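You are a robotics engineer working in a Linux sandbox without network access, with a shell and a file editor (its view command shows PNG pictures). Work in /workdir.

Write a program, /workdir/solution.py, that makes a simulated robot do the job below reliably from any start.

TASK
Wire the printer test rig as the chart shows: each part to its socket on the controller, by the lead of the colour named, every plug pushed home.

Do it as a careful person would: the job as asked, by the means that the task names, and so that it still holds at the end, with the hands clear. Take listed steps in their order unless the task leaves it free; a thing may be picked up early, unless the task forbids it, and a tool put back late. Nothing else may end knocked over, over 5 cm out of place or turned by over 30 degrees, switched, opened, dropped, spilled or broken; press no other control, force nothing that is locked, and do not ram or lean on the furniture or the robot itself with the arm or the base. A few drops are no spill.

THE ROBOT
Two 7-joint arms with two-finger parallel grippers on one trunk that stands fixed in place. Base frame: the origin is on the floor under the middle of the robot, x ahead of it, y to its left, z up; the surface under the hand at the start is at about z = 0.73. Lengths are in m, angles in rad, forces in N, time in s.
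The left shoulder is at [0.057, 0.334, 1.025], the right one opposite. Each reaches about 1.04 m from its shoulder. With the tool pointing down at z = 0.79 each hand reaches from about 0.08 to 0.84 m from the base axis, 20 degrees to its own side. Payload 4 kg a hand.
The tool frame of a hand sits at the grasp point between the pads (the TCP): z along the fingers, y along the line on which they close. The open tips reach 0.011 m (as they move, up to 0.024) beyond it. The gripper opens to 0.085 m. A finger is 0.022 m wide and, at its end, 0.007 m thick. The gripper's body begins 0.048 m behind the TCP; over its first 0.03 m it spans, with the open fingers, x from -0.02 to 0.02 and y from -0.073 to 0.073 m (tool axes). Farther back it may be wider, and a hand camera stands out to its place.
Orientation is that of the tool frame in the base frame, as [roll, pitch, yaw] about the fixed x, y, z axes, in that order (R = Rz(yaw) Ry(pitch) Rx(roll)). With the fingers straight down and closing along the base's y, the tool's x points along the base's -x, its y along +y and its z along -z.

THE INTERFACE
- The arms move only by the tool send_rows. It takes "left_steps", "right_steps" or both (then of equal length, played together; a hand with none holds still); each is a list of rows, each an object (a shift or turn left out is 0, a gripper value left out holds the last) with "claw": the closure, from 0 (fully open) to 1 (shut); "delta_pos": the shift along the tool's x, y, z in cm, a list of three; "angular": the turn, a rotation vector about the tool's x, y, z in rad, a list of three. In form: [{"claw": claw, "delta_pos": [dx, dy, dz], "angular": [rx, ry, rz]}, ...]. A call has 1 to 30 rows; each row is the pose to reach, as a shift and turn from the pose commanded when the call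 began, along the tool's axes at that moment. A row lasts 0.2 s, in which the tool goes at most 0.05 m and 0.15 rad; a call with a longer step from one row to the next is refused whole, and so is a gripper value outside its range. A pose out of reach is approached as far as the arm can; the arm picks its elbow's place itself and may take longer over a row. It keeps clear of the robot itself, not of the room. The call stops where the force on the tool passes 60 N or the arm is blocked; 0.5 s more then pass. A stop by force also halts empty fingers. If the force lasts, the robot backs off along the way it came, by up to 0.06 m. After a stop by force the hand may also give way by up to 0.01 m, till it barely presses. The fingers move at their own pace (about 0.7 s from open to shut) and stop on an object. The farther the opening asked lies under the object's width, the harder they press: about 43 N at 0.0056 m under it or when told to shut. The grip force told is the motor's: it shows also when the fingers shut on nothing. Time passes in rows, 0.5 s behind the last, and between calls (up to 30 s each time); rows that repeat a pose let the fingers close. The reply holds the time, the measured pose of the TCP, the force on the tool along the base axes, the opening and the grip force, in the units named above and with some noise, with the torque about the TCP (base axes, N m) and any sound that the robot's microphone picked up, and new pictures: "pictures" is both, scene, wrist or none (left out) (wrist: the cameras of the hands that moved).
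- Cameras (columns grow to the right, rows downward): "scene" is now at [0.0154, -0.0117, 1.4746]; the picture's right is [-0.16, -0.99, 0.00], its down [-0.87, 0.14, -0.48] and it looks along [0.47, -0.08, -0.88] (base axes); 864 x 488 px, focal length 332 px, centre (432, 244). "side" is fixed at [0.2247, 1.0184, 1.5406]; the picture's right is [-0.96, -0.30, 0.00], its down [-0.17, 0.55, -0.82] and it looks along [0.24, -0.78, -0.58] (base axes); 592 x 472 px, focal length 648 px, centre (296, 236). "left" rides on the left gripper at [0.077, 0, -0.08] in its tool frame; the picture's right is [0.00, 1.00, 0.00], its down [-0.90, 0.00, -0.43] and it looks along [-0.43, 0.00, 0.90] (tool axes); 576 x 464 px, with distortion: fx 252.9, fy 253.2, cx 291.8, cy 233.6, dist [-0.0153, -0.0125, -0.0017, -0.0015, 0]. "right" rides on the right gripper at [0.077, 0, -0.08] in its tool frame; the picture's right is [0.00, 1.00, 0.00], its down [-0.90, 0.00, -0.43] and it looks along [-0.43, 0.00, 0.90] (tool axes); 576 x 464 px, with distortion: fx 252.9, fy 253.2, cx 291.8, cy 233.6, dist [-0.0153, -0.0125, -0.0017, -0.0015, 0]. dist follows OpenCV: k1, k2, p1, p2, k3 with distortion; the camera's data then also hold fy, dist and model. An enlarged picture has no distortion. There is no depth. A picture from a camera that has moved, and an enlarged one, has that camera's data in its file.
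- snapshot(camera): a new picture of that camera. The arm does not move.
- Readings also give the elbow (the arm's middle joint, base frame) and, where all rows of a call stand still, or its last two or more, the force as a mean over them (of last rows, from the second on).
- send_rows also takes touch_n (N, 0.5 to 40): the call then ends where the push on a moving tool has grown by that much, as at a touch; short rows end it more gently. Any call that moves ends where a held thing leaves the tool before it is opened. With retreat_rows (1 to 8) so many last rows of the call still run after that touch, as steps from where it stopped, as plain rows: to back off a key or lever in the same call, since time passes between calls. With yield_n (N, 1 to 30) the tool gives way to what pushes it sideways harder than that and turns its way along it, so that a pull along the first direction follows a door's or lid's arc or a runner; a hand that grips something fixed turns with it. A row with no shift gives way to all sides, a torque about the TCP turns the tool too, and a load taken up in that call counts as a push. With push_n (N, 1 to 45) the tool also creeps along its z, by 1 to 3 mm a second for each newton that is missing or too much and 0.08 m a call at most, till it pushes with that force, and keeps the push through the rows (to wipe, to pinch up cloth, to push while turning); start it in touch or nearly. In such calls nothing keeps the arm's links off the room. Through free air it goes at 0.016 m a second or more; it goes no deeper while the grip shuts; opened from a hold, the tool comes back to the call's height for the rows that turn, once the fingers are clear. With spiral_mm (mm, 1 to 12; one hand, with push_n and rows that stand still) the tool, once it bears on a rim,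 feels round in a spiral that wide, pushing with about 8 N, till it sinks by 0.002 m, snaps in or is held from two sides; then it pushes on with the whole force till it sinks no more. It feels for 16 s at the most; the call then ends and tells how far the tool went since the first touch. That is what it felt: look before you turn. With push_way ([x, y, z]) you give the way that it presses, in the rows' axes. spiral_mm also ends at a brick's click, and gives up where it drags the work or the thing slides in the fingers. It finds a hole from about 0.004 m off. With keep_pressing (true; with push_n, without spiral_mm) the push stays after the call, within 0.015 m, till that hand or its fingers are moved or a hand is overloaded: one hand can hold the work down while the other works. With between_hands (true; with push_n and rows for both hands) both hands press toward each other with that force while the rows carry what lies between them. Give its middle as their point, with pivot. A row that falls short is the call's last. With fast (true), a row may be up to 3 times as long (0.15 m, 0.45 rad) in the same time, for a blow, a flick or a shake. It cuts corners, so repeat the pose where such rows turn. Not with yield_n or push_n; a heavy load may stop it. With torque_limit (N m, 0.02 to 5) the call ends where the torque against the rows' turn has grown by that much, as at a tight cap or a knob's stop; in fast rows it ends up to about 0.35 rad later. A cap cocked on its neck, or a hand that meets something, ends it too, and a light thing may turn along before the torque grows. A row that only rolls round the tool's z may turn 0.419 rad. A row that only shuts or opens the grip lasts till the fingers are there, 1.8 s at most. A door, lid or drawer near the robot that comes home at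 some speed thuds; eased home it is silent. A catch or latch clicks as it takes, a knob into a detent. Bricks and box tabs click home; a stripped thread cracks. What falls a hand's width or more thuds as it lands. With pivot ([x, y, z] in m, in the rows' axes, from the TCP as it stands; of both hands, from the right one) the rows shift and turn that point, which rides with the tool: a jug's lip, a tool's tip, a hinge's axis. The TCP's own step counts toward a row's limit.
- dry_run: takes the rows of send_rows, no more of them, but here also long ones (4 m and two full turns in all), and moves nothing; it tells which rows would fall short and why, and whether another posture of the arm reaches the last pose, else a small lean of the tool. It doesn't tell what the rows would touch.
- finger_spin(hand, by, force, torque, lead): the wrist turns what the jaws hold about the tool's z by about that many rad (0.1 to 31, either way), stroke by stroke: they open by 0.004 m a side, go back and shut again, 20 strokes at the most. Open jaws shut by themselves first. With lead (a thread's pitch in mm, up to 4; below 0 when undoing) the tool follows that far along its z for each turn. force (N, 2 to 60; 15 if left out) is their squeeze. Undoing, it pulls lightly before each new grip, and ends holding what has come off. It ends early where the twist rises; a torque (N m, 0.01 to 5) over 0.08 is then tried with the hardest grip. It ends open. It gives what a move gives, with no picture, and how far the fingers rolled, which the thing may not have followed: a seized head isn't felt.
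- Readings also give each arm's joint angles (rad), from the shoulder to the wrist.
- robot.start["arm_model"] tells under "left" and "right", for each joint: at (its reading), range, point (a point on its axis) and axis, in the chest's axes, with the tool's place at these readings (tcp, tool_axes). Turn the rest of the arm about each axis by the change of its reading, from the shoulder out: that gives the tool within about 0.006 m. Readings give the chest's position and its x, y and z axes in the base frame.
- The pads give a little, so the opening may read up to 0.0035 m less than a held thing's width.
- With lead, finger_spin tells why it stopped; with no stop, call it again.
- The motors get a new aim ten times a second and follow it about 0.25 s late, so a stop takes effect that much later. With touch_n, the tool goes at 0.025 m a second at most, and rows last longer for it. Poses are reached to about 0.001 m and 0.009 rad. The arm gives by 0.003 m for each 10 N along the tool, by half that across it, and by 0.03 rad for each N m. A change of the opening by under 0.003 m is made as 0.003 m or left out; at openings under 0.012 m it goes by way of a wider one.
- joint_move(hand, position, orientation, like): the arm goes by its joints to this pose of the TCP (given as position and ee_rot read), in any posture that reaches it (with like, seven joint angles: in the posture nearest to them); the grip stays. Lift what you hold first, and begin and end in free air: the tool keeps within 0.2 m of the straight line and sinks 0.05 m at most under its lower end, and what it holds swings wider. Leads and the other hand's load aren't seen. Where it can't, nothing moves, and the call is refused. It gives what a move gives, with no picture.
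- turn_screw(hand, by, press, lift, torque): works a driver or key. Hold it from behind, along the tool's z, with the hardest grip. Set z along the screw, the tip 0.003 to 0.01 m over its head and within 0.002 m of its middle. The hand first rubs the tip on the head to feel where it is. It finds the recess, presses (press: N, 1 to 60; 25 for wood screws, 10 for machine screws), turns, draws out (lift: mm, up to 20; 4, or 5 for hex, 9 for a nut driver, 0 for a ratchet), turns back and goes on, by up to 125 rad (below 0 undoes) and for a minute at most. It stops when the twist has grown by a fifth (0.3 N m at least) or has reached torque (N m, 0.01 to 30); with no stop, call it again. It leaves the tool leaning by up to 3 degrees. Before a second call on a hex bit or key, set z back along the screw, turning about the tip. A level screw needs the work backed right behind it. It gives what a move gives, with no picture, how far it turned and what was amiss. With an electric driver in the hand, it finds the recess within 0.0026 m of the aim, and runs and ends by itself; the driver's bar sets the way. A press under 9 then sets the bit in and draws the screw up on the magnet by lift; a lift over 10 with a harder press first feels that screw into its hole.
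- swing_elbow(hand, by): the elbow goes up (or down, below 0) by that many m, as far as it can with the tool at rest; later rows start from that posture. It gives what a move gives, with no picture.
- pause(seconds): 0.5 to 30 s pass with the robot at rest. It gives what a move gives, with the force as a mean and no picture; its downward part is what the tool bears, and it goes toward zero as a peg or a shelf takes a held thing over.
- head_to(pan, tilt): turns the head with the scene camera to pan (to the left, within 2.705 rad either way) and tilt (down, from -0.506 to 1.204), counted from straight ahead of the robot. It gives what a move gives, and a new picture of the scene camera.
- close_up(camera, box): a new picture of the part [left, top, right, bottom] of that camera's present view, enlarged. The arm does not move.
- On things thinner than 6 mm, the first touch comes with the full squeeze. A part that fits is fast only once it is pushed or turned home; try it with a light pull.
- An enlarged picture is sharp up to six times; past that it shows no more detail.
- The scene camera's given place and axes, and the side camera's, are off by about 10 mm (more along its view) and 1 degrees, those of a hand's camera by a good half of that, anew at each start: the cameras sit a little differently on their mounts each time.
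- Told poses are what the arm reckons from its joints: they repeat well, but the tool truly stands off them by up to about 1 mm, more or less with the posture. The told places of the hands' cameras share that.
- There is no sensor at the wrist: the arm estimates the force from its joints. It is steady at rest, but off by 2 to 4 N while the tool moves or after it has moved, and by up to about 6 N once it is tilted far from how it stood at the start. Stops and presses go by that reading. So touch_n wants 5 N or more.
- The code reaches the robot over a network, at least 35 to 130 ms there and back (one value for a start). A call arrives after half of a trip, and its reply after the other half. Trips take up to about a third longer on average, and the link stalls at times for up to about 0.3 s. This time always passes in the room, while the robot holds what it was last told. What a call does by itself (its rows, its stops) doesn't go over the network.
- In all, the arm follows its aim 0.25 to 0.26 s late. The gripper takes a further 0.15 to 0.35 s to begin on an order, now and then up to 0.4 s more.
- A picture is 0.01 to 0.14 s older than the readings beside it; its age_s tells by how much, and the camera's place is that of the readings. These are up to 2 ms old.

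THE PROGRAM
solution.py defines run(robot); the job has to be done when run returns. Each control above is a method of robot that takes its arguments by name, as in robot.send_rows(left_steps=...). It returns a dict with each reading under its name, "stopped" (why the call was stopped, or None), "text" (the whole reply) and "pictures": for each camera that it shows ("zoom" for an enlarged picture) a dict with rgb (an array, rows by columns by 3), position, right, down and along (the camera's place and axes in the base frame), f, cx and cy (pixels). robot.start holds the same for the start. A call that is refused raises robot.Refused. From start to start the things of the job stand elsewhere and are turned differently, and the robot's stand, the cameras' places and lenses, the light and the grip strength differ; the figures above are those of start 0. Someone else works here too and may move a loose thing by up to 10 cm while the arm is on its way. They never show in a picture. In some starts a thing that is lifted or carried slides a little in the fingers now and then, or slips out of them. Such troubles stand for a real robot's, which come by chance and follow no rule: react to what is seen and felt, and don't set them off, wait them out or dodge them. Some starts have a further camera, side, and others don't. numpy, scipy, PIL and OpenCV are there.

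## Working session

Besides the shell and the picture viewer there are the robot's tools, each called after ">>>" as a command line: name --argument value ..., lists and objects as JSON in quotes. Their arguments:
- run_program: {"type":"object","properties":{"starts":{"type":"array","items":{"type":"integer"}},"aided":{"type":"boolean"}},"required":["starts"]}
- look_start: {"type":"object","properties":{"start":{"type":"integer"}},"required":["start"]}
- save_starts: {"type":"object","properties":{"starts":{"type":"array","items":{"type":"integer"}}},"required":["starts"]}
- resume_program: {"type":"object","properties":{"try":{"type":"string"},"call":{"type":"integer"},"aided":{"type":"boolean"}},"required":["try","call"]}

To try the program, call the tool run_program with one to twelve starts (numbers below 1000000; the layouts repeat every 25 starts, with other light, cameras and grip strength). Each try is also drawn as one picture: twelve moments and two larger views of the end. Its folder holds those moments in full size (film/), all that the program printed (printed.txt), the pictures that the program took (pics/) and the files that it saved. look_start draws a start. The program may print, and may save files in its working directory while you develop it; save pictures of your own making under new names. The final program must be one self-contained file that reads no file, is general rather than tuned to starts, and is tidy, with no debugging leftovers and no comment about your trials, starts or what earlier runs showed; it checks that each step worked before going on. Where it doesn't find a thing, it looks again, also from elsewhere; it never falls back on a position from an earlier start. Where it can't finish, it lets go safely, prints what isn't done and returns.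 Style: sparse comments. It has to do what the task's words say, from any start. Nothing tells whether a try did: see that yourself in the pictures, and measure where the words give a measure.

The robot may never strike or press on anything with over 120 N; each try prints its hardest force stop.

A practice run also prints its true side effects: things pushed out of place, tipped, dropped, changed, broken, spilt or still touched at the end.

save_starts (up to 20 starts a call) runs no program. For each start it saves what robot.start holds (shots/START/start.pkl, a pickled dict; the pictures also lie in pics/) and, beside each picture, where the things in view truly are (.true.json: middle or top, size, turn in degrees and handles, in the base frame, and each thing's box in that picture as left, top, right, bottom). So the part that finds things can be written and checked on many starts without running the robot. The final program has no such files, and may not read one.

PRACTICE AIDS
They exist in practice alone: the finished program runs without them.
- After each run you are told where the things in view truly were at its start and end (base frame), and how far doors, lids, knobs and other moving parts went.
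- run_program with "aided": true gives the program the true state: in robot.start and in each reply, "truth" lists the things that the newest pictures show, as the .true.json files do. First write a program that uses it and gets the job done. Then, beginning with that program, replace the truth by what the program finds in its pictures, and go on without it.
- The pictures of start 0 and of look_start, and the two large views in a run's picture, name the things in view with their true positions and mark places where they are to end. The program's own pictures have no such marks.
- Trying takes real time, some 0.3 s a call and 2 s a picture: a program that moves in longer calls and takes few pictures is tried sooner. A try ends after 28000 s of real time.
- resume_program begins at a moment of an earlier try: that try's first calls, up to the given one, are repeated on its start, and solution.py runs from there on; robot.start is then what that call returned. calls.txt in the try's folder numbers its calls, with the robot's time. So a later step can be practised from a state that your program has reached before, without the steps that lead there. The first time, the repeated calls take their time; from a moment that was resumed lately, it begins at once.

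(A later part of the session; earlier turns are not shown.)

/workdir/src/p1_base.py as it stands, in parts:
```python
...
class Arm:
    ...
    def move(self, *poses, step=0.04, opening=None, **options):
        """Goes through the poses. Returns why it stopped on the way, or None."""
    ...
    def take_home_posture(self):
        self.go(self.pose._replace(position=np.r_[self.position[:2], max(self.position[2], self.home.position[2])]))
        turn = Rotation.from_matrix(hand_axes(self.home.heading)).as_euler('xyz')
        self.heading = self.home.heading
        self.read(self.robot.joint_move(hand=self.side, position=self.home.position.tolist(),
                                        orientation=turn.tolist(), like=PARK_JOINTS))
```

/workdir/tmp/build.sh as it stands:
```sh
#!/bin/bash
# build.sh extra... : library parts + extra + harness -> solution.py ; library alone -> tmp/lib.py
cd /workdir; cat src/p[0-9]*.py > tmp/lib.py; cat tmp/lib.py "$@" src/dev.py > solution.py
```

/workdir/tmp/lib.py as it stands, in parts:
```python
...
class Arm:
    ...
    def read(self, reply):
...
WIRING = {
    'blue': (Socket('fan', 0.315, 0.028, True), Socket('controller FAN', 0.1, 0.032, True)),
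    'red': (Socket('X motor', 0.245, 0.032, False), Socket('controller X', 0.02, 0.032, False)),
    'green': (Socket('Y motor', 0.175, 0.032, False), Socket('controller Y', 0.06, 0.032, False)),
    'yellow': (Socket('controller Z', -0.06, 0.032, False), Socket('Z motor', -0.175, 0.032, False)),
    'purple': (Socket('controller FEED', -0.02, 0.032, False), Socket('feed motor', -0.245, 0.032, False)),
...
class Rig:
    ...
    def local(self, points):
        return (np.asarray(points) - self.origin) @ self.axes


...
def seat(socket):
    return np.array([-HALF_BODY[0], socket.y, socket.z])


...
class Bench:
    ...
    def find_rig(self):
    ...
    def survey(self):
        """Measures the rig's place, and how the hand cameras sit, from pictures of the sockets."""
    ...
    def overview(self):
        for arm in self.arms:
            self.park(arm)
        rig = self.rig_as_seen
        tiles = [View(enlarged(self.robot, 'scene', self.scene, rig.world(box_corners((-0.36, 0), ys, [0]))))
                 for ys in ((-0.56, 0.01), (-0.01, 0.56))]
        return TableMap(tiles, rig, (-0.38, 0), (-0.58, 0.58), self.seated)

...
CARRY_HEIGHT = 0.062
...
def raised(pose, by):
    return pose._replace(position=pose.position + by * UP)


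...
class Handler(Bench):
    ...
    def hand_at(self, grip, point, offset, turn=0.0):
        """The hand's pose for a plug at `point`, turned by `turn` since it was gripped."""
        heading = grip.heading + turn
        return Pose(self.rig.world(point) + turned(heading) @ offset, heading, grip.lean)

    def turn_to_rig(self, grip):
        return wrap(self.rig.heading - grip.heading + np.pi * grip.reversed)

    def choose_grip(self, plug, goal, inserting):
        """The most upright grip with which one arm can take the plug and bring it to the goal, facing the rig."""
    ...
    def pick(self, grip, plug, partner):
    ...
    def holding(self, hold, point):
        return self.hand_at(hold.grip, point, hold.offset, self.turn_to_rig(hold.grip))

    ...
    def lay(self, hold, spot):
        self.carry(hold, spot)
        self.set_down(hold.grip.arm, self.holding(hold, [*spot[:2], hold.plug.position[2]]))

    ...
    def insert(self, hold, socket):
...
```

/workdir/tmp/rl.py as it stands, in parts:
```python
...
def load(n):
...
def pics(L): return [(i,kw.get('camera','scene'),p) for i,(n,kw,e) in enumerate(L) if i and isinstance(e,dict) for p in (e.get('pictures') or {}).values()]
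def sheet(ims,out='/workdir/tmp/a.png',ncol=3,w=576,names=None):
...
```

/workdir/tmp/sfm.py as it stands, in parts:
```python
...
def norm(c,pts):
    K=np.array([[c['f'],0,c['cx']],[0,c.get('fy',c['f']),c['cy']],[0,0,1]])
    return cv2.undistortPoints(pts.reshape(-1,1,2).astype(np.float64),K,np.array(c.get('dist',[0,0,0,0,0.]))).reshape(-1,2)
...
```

```bash
cd /workdir && cat > tmp/e1.py <<'EOF'


class Exp(Job):
    height = 0.15
    def snap(self, tag):
        self.robot.close_up(camera='side', box=[0, 60, 516, 472])
        print('snap', tag, self.robot.n)

    def carry(self, hold, point):
        arm = hold.grip.arm
        start = raised(arm.pose, 0.04)
        arm.move(start, step=0.02)
        a, b = self.rig.local(arm.position), np.array([*point[:2], CARRY_HEIGHT])
        P = self.P
        for t in (0.25, 0.5, 0.75):
            p = a + (b - a) * t
            d = np.linalg.norm(p[:2] - P[:2])
            p[2] = np.clip(np.sqrt(max(0.25 ** 2 - d ** 2, 0)), CARRY_HEIGHT, self.height)
            pose = self.hand_at(hold.grip, p, hold.offset, self.turn_to_rig(hold.grip) * t)
            print(' way', p.round(3), arm.move(pose, step=0.025), arm.force)
            self.snap(t)
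        arm.move(self.holding(hold, b), step=0.025)
        print('  carried', arm.force, arm.opening)
        self.snap('end')

    def do(self, colour, pick, to, inserting, height):
        self.height = height
        self.map = self.overview()
        plugs = sorted(self.map.plugs[colour][:2], key=lambda p: -p.position[1])
        plug = plugs[pick]
        others = [p.position for p in plugs if p is not plug] + [seat(s) for s in WIRING[colour] if s in self.seated]
        self.P = others[0]
        goal = seat(to) if inserting else np.array([*to, 0.007])
        grip = self.choose_grip(plug, goal, inserting)
        print(colour, plug.position.round(3), plug.heading, goal, grip and grip[1:], 'call', self.robot.n)
        hold = self.pick(grip, plug, None)
        self.insert(hold, to) if inserting else self.lay(hold, goal)

    def wire(self):
        for arm in self.arms:
            arm.take_home_posture()
        self.find_rig()
        self.survey()
        for args in (('blue', 0, WIRING['blue'][1], True, 0.15), ('blue', 0, WIRING['blue'][0], True, 0.22),
                     ('orange', 0, (-0.2, -0.04), False, 0.2), ('orange', 0, (-0.2, -0.25), False, 0.2),
                     ('yellow', 0, WIRING['yellow'][1], True, 0.15), ('yellow', 0, WIRING['yellow'][0], True, 0.22)):
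            try:
                self.do(*args)
            except Exception as e:
                print('TROUBLE', repr(e))
        self.overview()


def run(robot):
    Exp(robot).wire()
EOF
tmp/build.sh tmp/e1.py
```

```text
(no output)
```

>>> run_program --starts '[0]'

```text
start 0: the program ran to its end; ended at 297 s after 253 calls; force stops 0; side effects: none; picture: runs/013_start0/film.png
truly, at the start (base frame, m): blue test lead middle [0.53, -0.053, 0.733]; blue lead plug middle [0.629, -0.017, 0.737], turned -91.0 degrees; blue lead plug middle [0.627, -0.093, 0.737], turned -91.0 degrees; red test lead middle [0.476, 0.11, 0.733]; red lead plug middle [0.582, 0.128, 0.737], turned -101.0 degrees; red lead plug middle [0.567, 0.053, 0.737], turned -101.0 degrees; green test lead middle [0.426, 0.314, 0.733]; green lead plug middle [0.507, 0.384, 0.737], turned -70.0 degrees; green lead plug middle [0.533, 0.313, 0.737], turned -70.0 degrees; yellow test lead middle [0.516, -0.3, 0.733]; yellow lead plug middle [0.62, -0.275, 0.737], turned -97.0 degrees; yellow lead plug middle [0.61, -0.351, 0.737], turned -97.0 degrees; purple test lead middle [0.5, -0.185, 0.733]; purple lead plug middle [0.603, -0.158, 0.737], turned -97.0 degrees; purple lead plug middle [0.595, -0.234, 0.737], turned -97.0 degrees; orange test lead middle [0.437, 0.224, 0.733]
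truly, at the end (base frame, m): blue test lead middle [0.603, 0.228, 0.753]; blue lead plug middle [0.678, 0.12, 0.762], turned -91.0 degrees; blue lead plug middle [0.678, 0.335, 0.758], turned -90.0 degrees; red test lead middle [0.477, 0.11, 0.733]; red lead plug middle [0.582, 0.128, 0.737], turned -101.0 degrees; red lead plug middle [0.567, 0.053, 0.737], turned -101.0 degrees; green test lead middle [0.426, 0.314, 0.733]; green lead plug middle [0.507, 0.384, 0.737], turned -70.0 degrees; green lead plug middle [0.533, 0.313, 0.737], turned -70.0 degrees; yellow test lead middle [0.597, -0.097, 0.749]; yellow lead plug middle [0.679, -0.155, 0.762], turned -90.0 degrees; yellow lead plug middle [0.679, -0.04, 0.762], turned -90.0 degrees; purple test lead middle [0.499, -0.191, 0.733]; purple lead plug middle [0.603, -0.158, 0.737], turned -94.0 degrees; purple lead plug middle [0.595, -0.234, 0.737], turned -94.0 degrees; orange test lead middle [0.388, -0.241, 0.737]
  press controller Z True 0.1/-1 1.9/-1 2.4/2 3.4/5 4.0/7 6.9/6 7.4/9 7.9/12 8.0/15 9.1/17 9.2/21 13.5/17 [-17.  -6.   6.]
```

```bash
cd /workdir && cut -c1-200 runs/013_start0/out.txt | grep -v '#' | grep -vE 'snap|grip open' | tail -48; python3 -c "
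import sys; sys.path.insert(0,'tmp')
from rl import *
L=load('13_0'); P=[(i,p) for i,c,p in pics(L) if c=='side']
sheet([p['rgb'] for i,p in P[:16]],ncol=4,w=480,names=[i for i,p in P])
print([i for i,c,p in pics(L) if c=='scene'])
"
```

```text
10 42 [0.31 0.6  0.82] [0.6902 0.02   0.73  ] -0.0021
10 45 [0.4  0.58 0.85] [0.6901 0.0197 0.73  ] -0.003
10 45 [0.4  0.59 0.85] [0.6901 0.0197 0.73  ] -0.003
blue [-0.062 -0.036  0.007] -3.552713678800501e-15 [-0.013  0.1    0.032] (np.float64(-0.002994112841086638), 0.0, False) call 42
  pick blue [-0.0607 -0.0369] h -0.02 side False score 0.94 room [0.06 0.06] [0.06 0.06] left lean 0.0 twist 0.00
 way [-0.058 -0.002  0.15 ] None [ 1.6 -2.4 -1.4]
 way [-0.052  0.032  0.15 ] None [ 1.5 -1.1 -2.1]
 way [-0.046  0.066  0.15 ] None [ 0.1 -0.7  0.1]
  carried [-0.1 -1.4 -0.3] 0.018
  line up controller FAN seen True hole [0.3 0.2 0. ] slid [ 0.2  0.1  0.  -0.1 -1.2] share 0.81
  press controller FAN True -0.5/0 1.3/2 2.6/3 3.2/6 4.5/8 5.7/11 6.2/13 10.3/9 [-9.  1.  2.]
blue [-0.066 -0.097  0.007] -0.9162978572970255 [-0.013  0.315  0.028] (np.float64(-0.9192919701381084), 0.1, False) call 79
  pick blue [-0.0643 -0.0961] h -0.85 side False score 0.95 room [0.06 0.06] [0.06 0.06] left lean 0.1 twist 0.00
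 way [-0.06   0.009  0.22 ] None [ 0.4 -0.8 -0.7]
 way [-0.053  0.111  0.22 ] None [ 2.3 -1.7 -1.8]
 way [-0.047  0.213  0.22 ] None [ 0.9 -2.1 -1.9]
  carried [-0.1 -1.6  0.1] 0.018
  line up fan seen True hole [-0.7  0.4  0. ] slid [-0.  -0.4  0.  -0.4 -1.3] share 0.78
  press fan True -0.2/1 1.6/3 2.4/4 2.9/7 3.9/9 4.9/12 5.5/16 6.1/19 6.4/21 7.2/24 10.9/19 [-19.   2.   6.]
orange [-0.155  0.24   0.007] -3.552713678800501e-15 [-0.2   -0.04   0.007] (np.float64(-0.002994112841086416), 0.0, False) call 120
  pick orange [-0.1558  0.2411] h -0.00 side False score 0.91 room [0.038 0.06 ] [0.04 0.06] left lean 0.0 twist 0.00
 way [-0.168  0.171  0.2  ] None [-0.6 -1.9 -0.8]
 way [-0.179  0.101  0.2  ] None [ 1.9 -0.3 -0.2]
 way [-0.189  0.03   0.2  ] None [ 0.5 -1.1 -0.6]
  carried [ 0.3 -1.6 -0.3] 0.018
orange [-0.16   0.131  0.007] 0.7853981633974438 [-0.2   -0.25   0.007] (np.float64(0.7824040505563614), 0.0, False) call 146
  pick orange [-0.1656  0.1311] h 0.84 side True score 0.61 room [0.06  0.037] [0.004 0.008] right lean 0.0 twist 0.00
 way [-0.176  0.035  0.2  ] None [ 0.2  2.7 -0.2]
 way [-0.184 -0.06   0.2  ] None [ 0.   1.2 -0.3]
 way [-0.192 -0.155  0.2  ] None [ 0.9  2.  -0.8]
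  carried [ 0.7  0.8 -2. ] 0.0139
yellow [-0.073 -0.293  0.007] -0.13089969389957812 [-0.013 -0.175  0.032] (np.float64(-0.13389380674066143), 0.0, False) call 173
  pick yellow [-0.0718 -0.2949] h -0.13 side False score 0.90 room [0.028 0.06 ] [0.031 0.06 ] right lean 0.0 twist -0.00
 way [-0.066 -0.265  0.15 ] None [ 1.5 -0.3 -1.6]
 way [-0.057 -0.235  0.15 ] None [ 1.  -0.2 -2.7]
 way [-0.049 -0.205  0.15 ] None [ 0.9 -0.5  0.1]
  carried [-0.2  0.4 -1.1] 0.018
  line up Z motor seen True hole [-0.  -0.1  0. ] slid [ 0.4  0.9  0.  -0.2 -2.7] share 0.78
  press Z motor True -0.5/-0 1.7/0 2.9/3 4.1/5 6.5/4 6.9/5 7.6/9 8.8/11 10.7/12 11.5/12 13.3/13 [-13.  -5.   6.]
yellow [-0.082 -0.361  0.007] -0.9162978572970255 [-0.013 -0.06   0.032] (np.float64(-0.9192919701381088), 0.0, False) call 213
  pick yellow [-0.0804 -0.3625] h -0.90 side False score 0.91 room [0.06 0.06] [0.06 0.06] right lean 0.0 twist -0.00
 way [-0.071 -0.286  0.217] None [ 1.4 -0.5 -0.6]
 way [-0.061 -0.21   0.22 ] None [ 0.3  1.9 -1.3]
 way [-0.05  -0.135  0.22 ] None [-0.4  2.5  0. ]
  carried [ 0.4  1.5 -1.4] 0.018
  line up controller Z seen True hole [-0.3 -0.3  0. ] slid [-0.4  0.   0.  -0.2 -3. ] share 0.79
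  press controller Z True 0.1/-1 1.9/-1 2.4/2 3.4/5 4.0/7 6.9/6 7.4/9 7.9/12 8.0/15 9.1/17 9.2/21 13.5/17 [-17.  -6.   6.]
[5, 6, 7, 40, 41, 77, 78, 118, 119, 144, 145, 171, 172, 211, 212, 252, 253]
```

View /workdir/tmp/a.png

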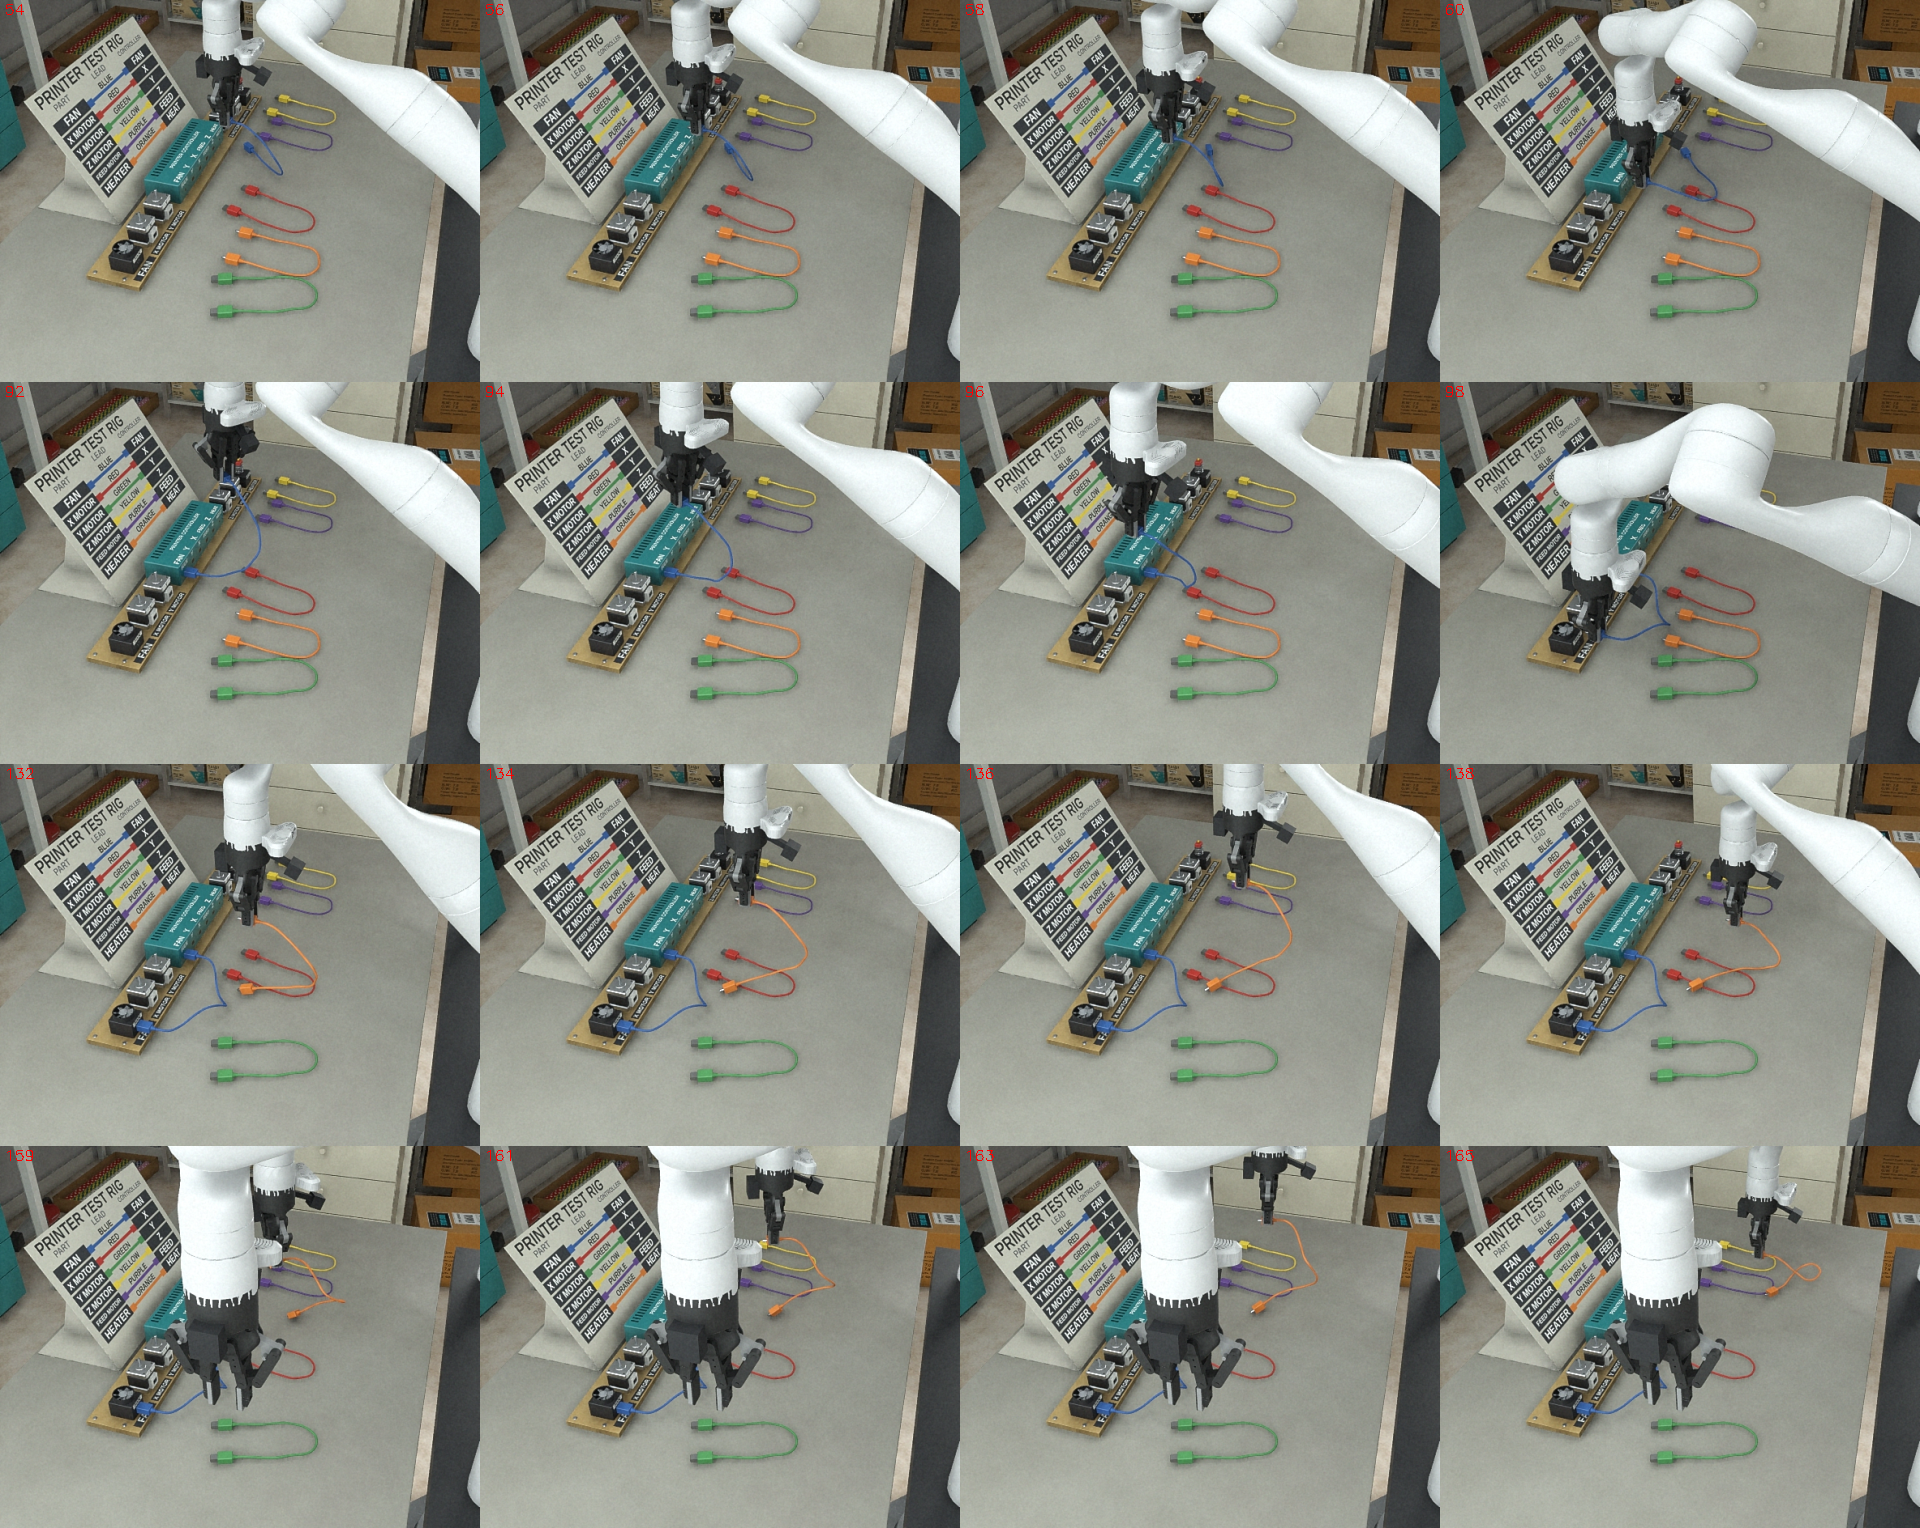

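```bash
cd /workdir && python3 tmp/rl.py 13_0 3 640 77 118 119 145 171 211 252 253 147 
```

```text
Traceback (most recent call last):
  File "/workdir/tmp/rl.py", line 56, in <module>
    sheet([P[i]['rgb'] for i in idx],ncol=int(sys.argv[2]),w=int(sys.argv[3]),names=idx)
           ~^^^
KeyError: 147
```

```bash
cd /workdir && python3 tmp/rl.py 13_0 3 600 77 118 119 145 171 211 252 146-156
```

```text
(no output)
```

View /workdir/tmp/a.png

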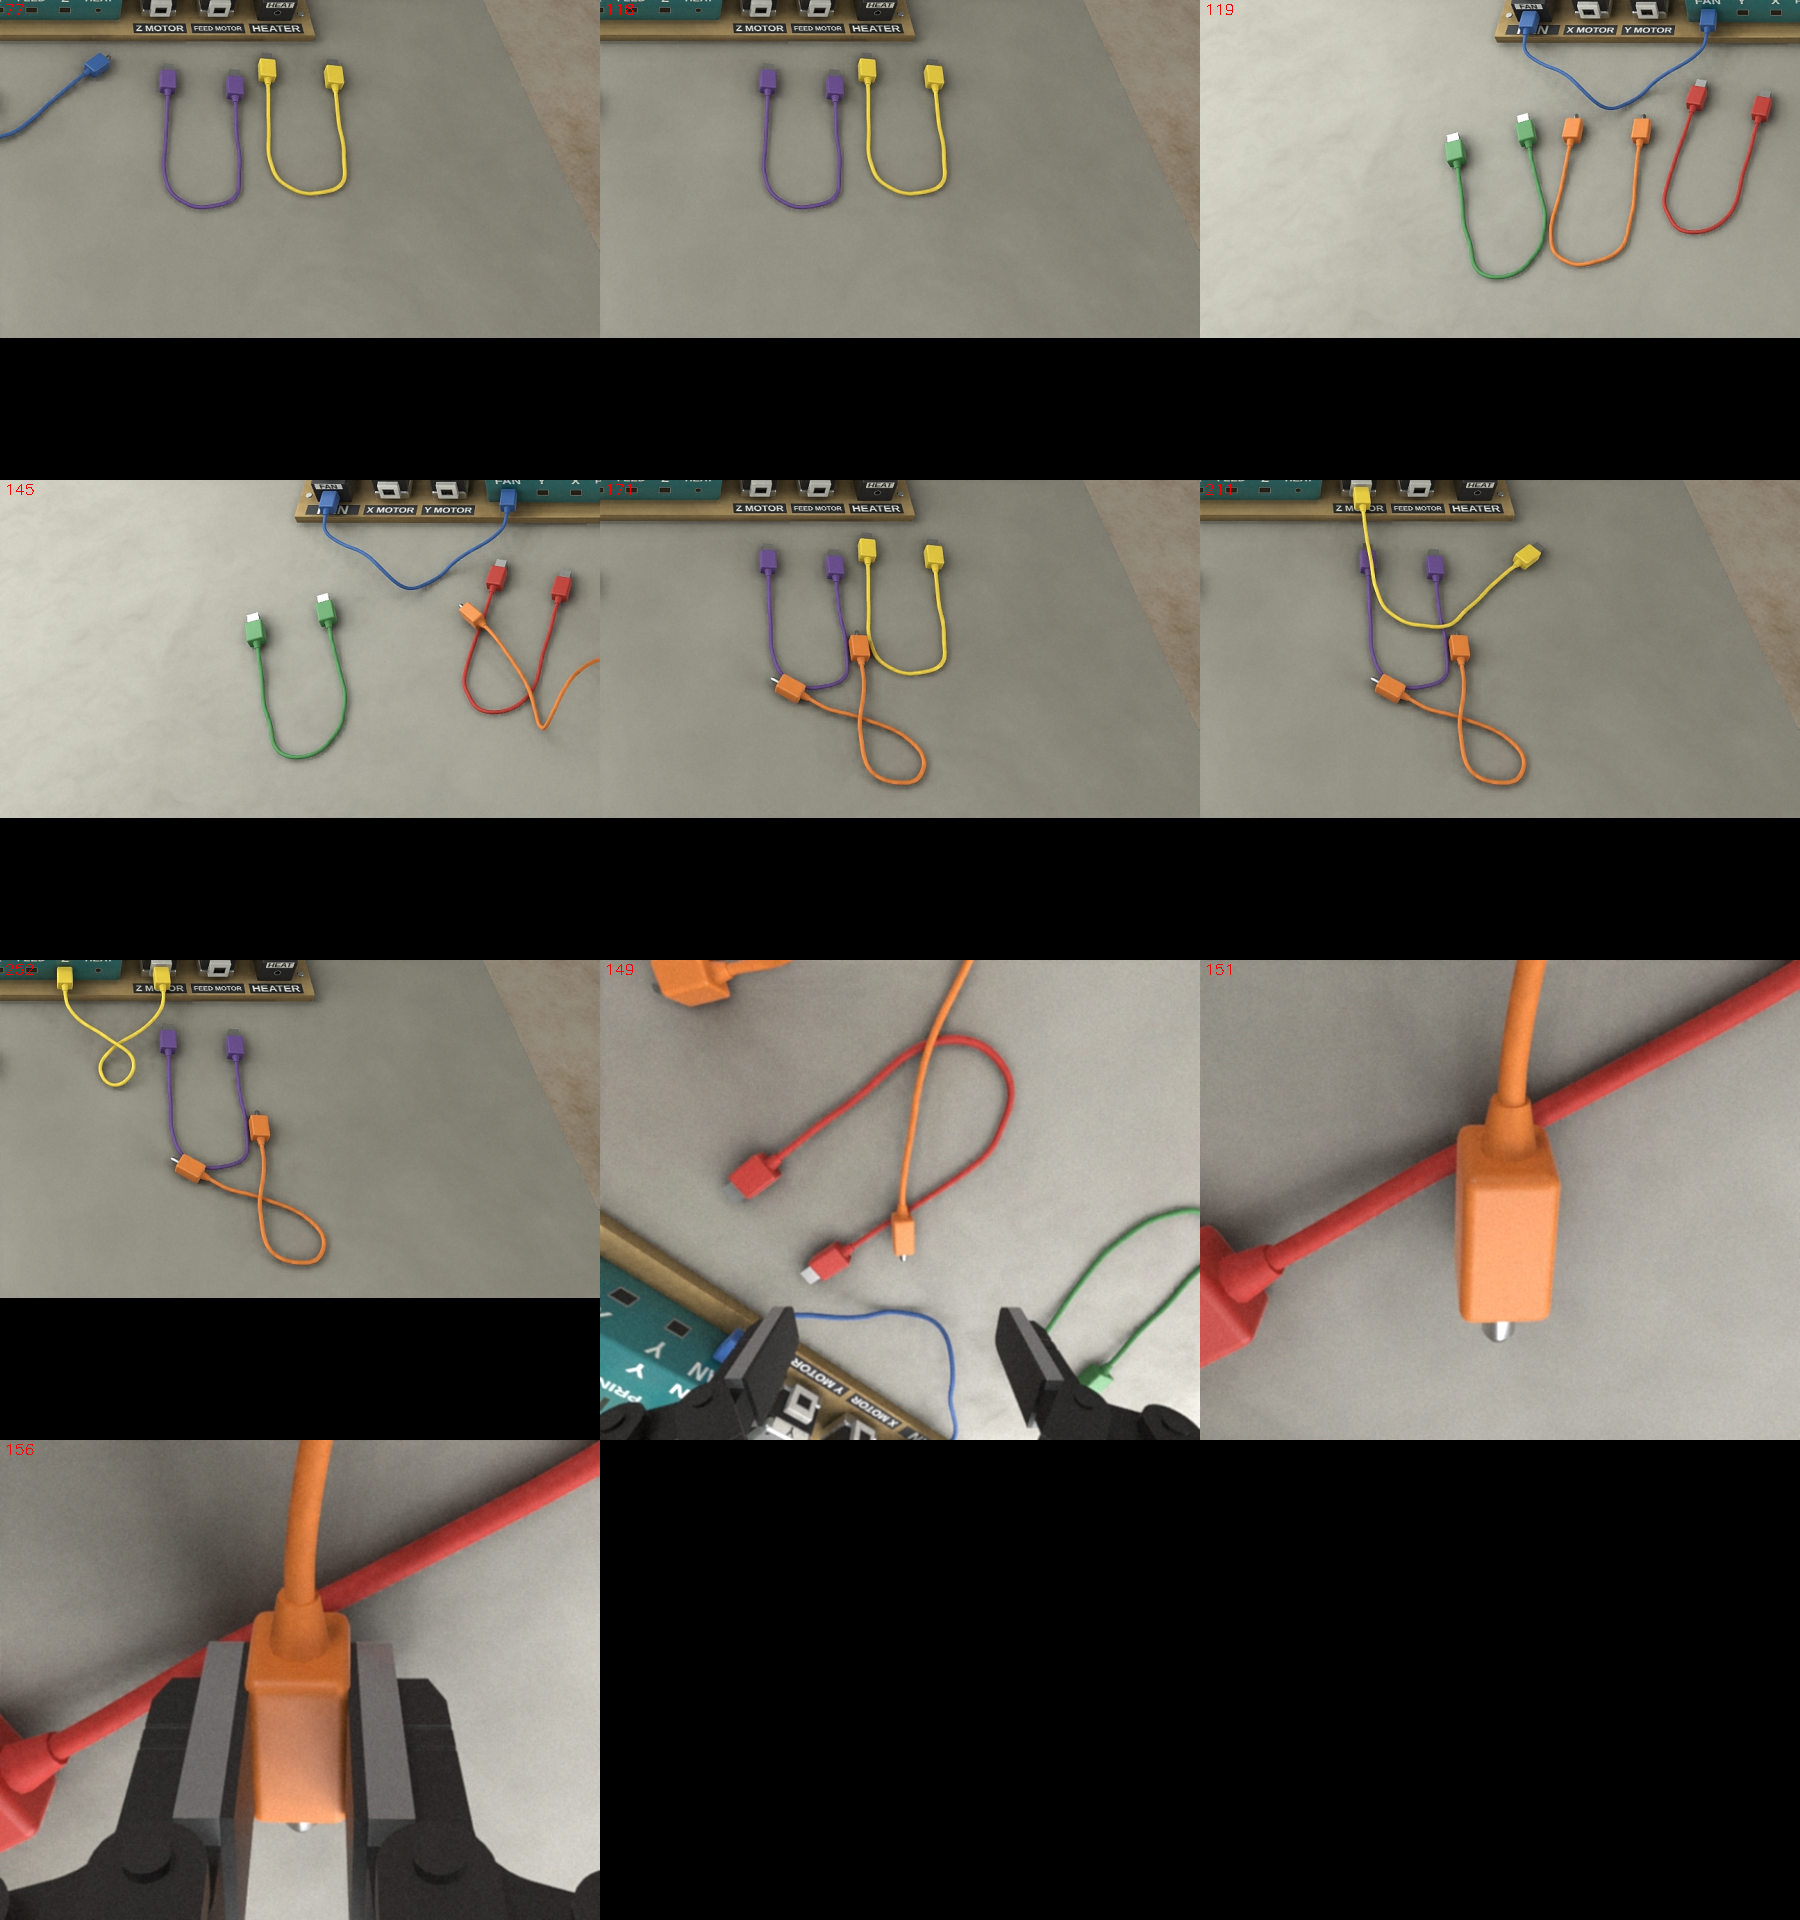

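```bash
cd /workdir && cp -r src tmp/src_v1 && python3 - <<'EOF'
import sys,glob,json; sys.path.insert(0,'tmp')
import numpy as np
for s in range(12):
    f=glob.glob(f'shots/{s}/pics/*scene.true.json')
    if not f: print(s,'none'); continue
    t=json.load(open(f[0]))
    t=t if isinstance(t,list) else t.get('things',t)
    if s==0: print(str(t)[:600])
    P=[(x['name'].split()[0],np.array(x['middle'])) for x in t if 'plug' in x['name']]
    d=sorted((round(np.linalg.norm(a[1]-b[1]),3),a[0],b[0]) for i,a in enumerate(P) for b in P[:i])
    print(s,len(P),[(float(x),y,z) for x,y,z in d[:2]])
EOF
```

```text
[{'name': 'blue test lead', 'centre': [0.53, -0.053, 0.733], 'corners': [[0.607, -0.093, 0.737], [0.608, -0.017, 0.737], [0.488, -0.018, 0.732], [0.481, -0.078, 0.732]], 'top_z': 0.737, 'box': [402, 182, 436, 226]}, {'name': 'blue lead plug', 'centre': [0.629, -0.017, 0.737], 'size': [0.018, 0.014, 0.044], 'yaw': -91.0, 'tilt': 90, 'foot_top_z': [0.73, 0.744], 'box': [399, 173, 406, 185]}, {'name': 'blue lead plug', 'centre': [0.627, -0.093, 0.737], 'size': [0.018, 0.014, 0.044], 'yaw': -91.0, 'tilt': 90, 'foot_top_z': [0.73, 0.744], 'box': [425, 170, 432, 182]}, {'name': 'red test lead', 'cenTraceback (most recent call last):
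  File "<stdin>", line 9, in <module>
KeyError: 'middle'
```

```bash
cd /workdir && python3 - <<'EOF'
import sys,glob,json; sys.path.insert(0,'tmp')
import numpy as np
from lib import *
from rl import *
for s in range(12):
    L=load(f'7_{s}'); P=[p for i,c,p in pics(L)]
    if s==0: print([(n,kw) for n,kw,e in L[1:]][-6:])
    break
print(open('tmp/t3.py').read()[:1500])
EOF
```

```text
[('send_rows', {'right_steps': [{'delta_pos': [0.0, 0.004849628130702406, -3.044996138110367], 'angular': [-1.0842021724855042e-19, -1.2265985787665545e-16, 1.2241716815437887e-16]}, {'delta_pos': [0.0, 0.009699256261404778, -6.089992276220712], 'angular': [-1.0842021724855042e-19, -1.2265985787665545e-16, 1.2241716815437887e-16]}, {'delta_pos': [0.0, 0.009699256261404778, -6.089992276220712], 'angular': [-1.0842021724855042e-19, -1.2265985787665545e-16, 1.2241716815437887e-16]}]}), ('joint_move', {'hand': 'right', 'position': [0.42, -0.55, 1.07], 'orientation': [-3.1415926535897927, 0.0, 1.570796326794897], 'like': [-1.0, 0.35, -0.64, 1.5, 0.21, 1.37, 1.92]}), ('head_to', {'pan': 0.0, 'tilt': 0.9}), ('close_up', {'camera': 'scene', 'box': [180, 112, 682, 395]}), ('close_up', {'camera': 'scene', 'box': [420, 169, 672, 311]}), ('close_up', {'camera': 'scene', 'box': [191, 169, 443, 311]})]
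import sys,time; sys.path.insert(0,'/workdir/tmp')
from rl import *; from lib import *
COL={'red':(255,0,0),'orange':(255,140,0),'yellow':(255,255,0),'green':(0,200,0),'blue':(0,90,255),'purple':(170,0,255)}
def draw(m,plugs):
    im=np.clip(m.image,0,255).astype(np.uint8); lab=np.zeros(im.shape)
    for c in COL: lab+=m.masks[c][...,None]*COL[c]
    lab[~m.seen]=60; lab=lab.astype(np.uint8)
    for p in plugs:
        a=m.index(p.position)[::-1]; b=m.index(p.position+0.03*direction(p.heading))[::-1]
        cv2.line(lab,tuple(a.astype(int)),tuple(b.astype(int)),(255,255,255),1); cv2.circle(lab,tuple(a.astype(int)),2,(255,255,255),-1)
    return im[::-1,::-1],lab[::-1,::-1]
if __name__=='__main__':
  ims=[]
  for s in range(12):
    L=load(f'7_{s}'); P=pics(L); v=View(P[1][2]); rig=spot_rig(v); rig,_=fit_controller(v,rig,0.01)
    t=time.time(); m=TableMap([View(P[2][2]),View(P[3][2])],rig,(-.36,0),(-.56,.56))
    pl=[p for c in HUES for p in m.plugs[c]]
    print(s,round(time.time()-t,1),' '.join(f"{p.colour[0]}{p.score:.2f}/{np.degrees(np.angle(m.tint[tuple(m.index(p.position).round().astype(int))])):.0f}/{abs(m.tint[tuple(m.index(p.position).round().astype(int))]):.2f}" for p in pl))
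    if s in (1,3,4,6): ims+=draw(m,pl)
  sheet(ims,ncol=2,w=900)
```

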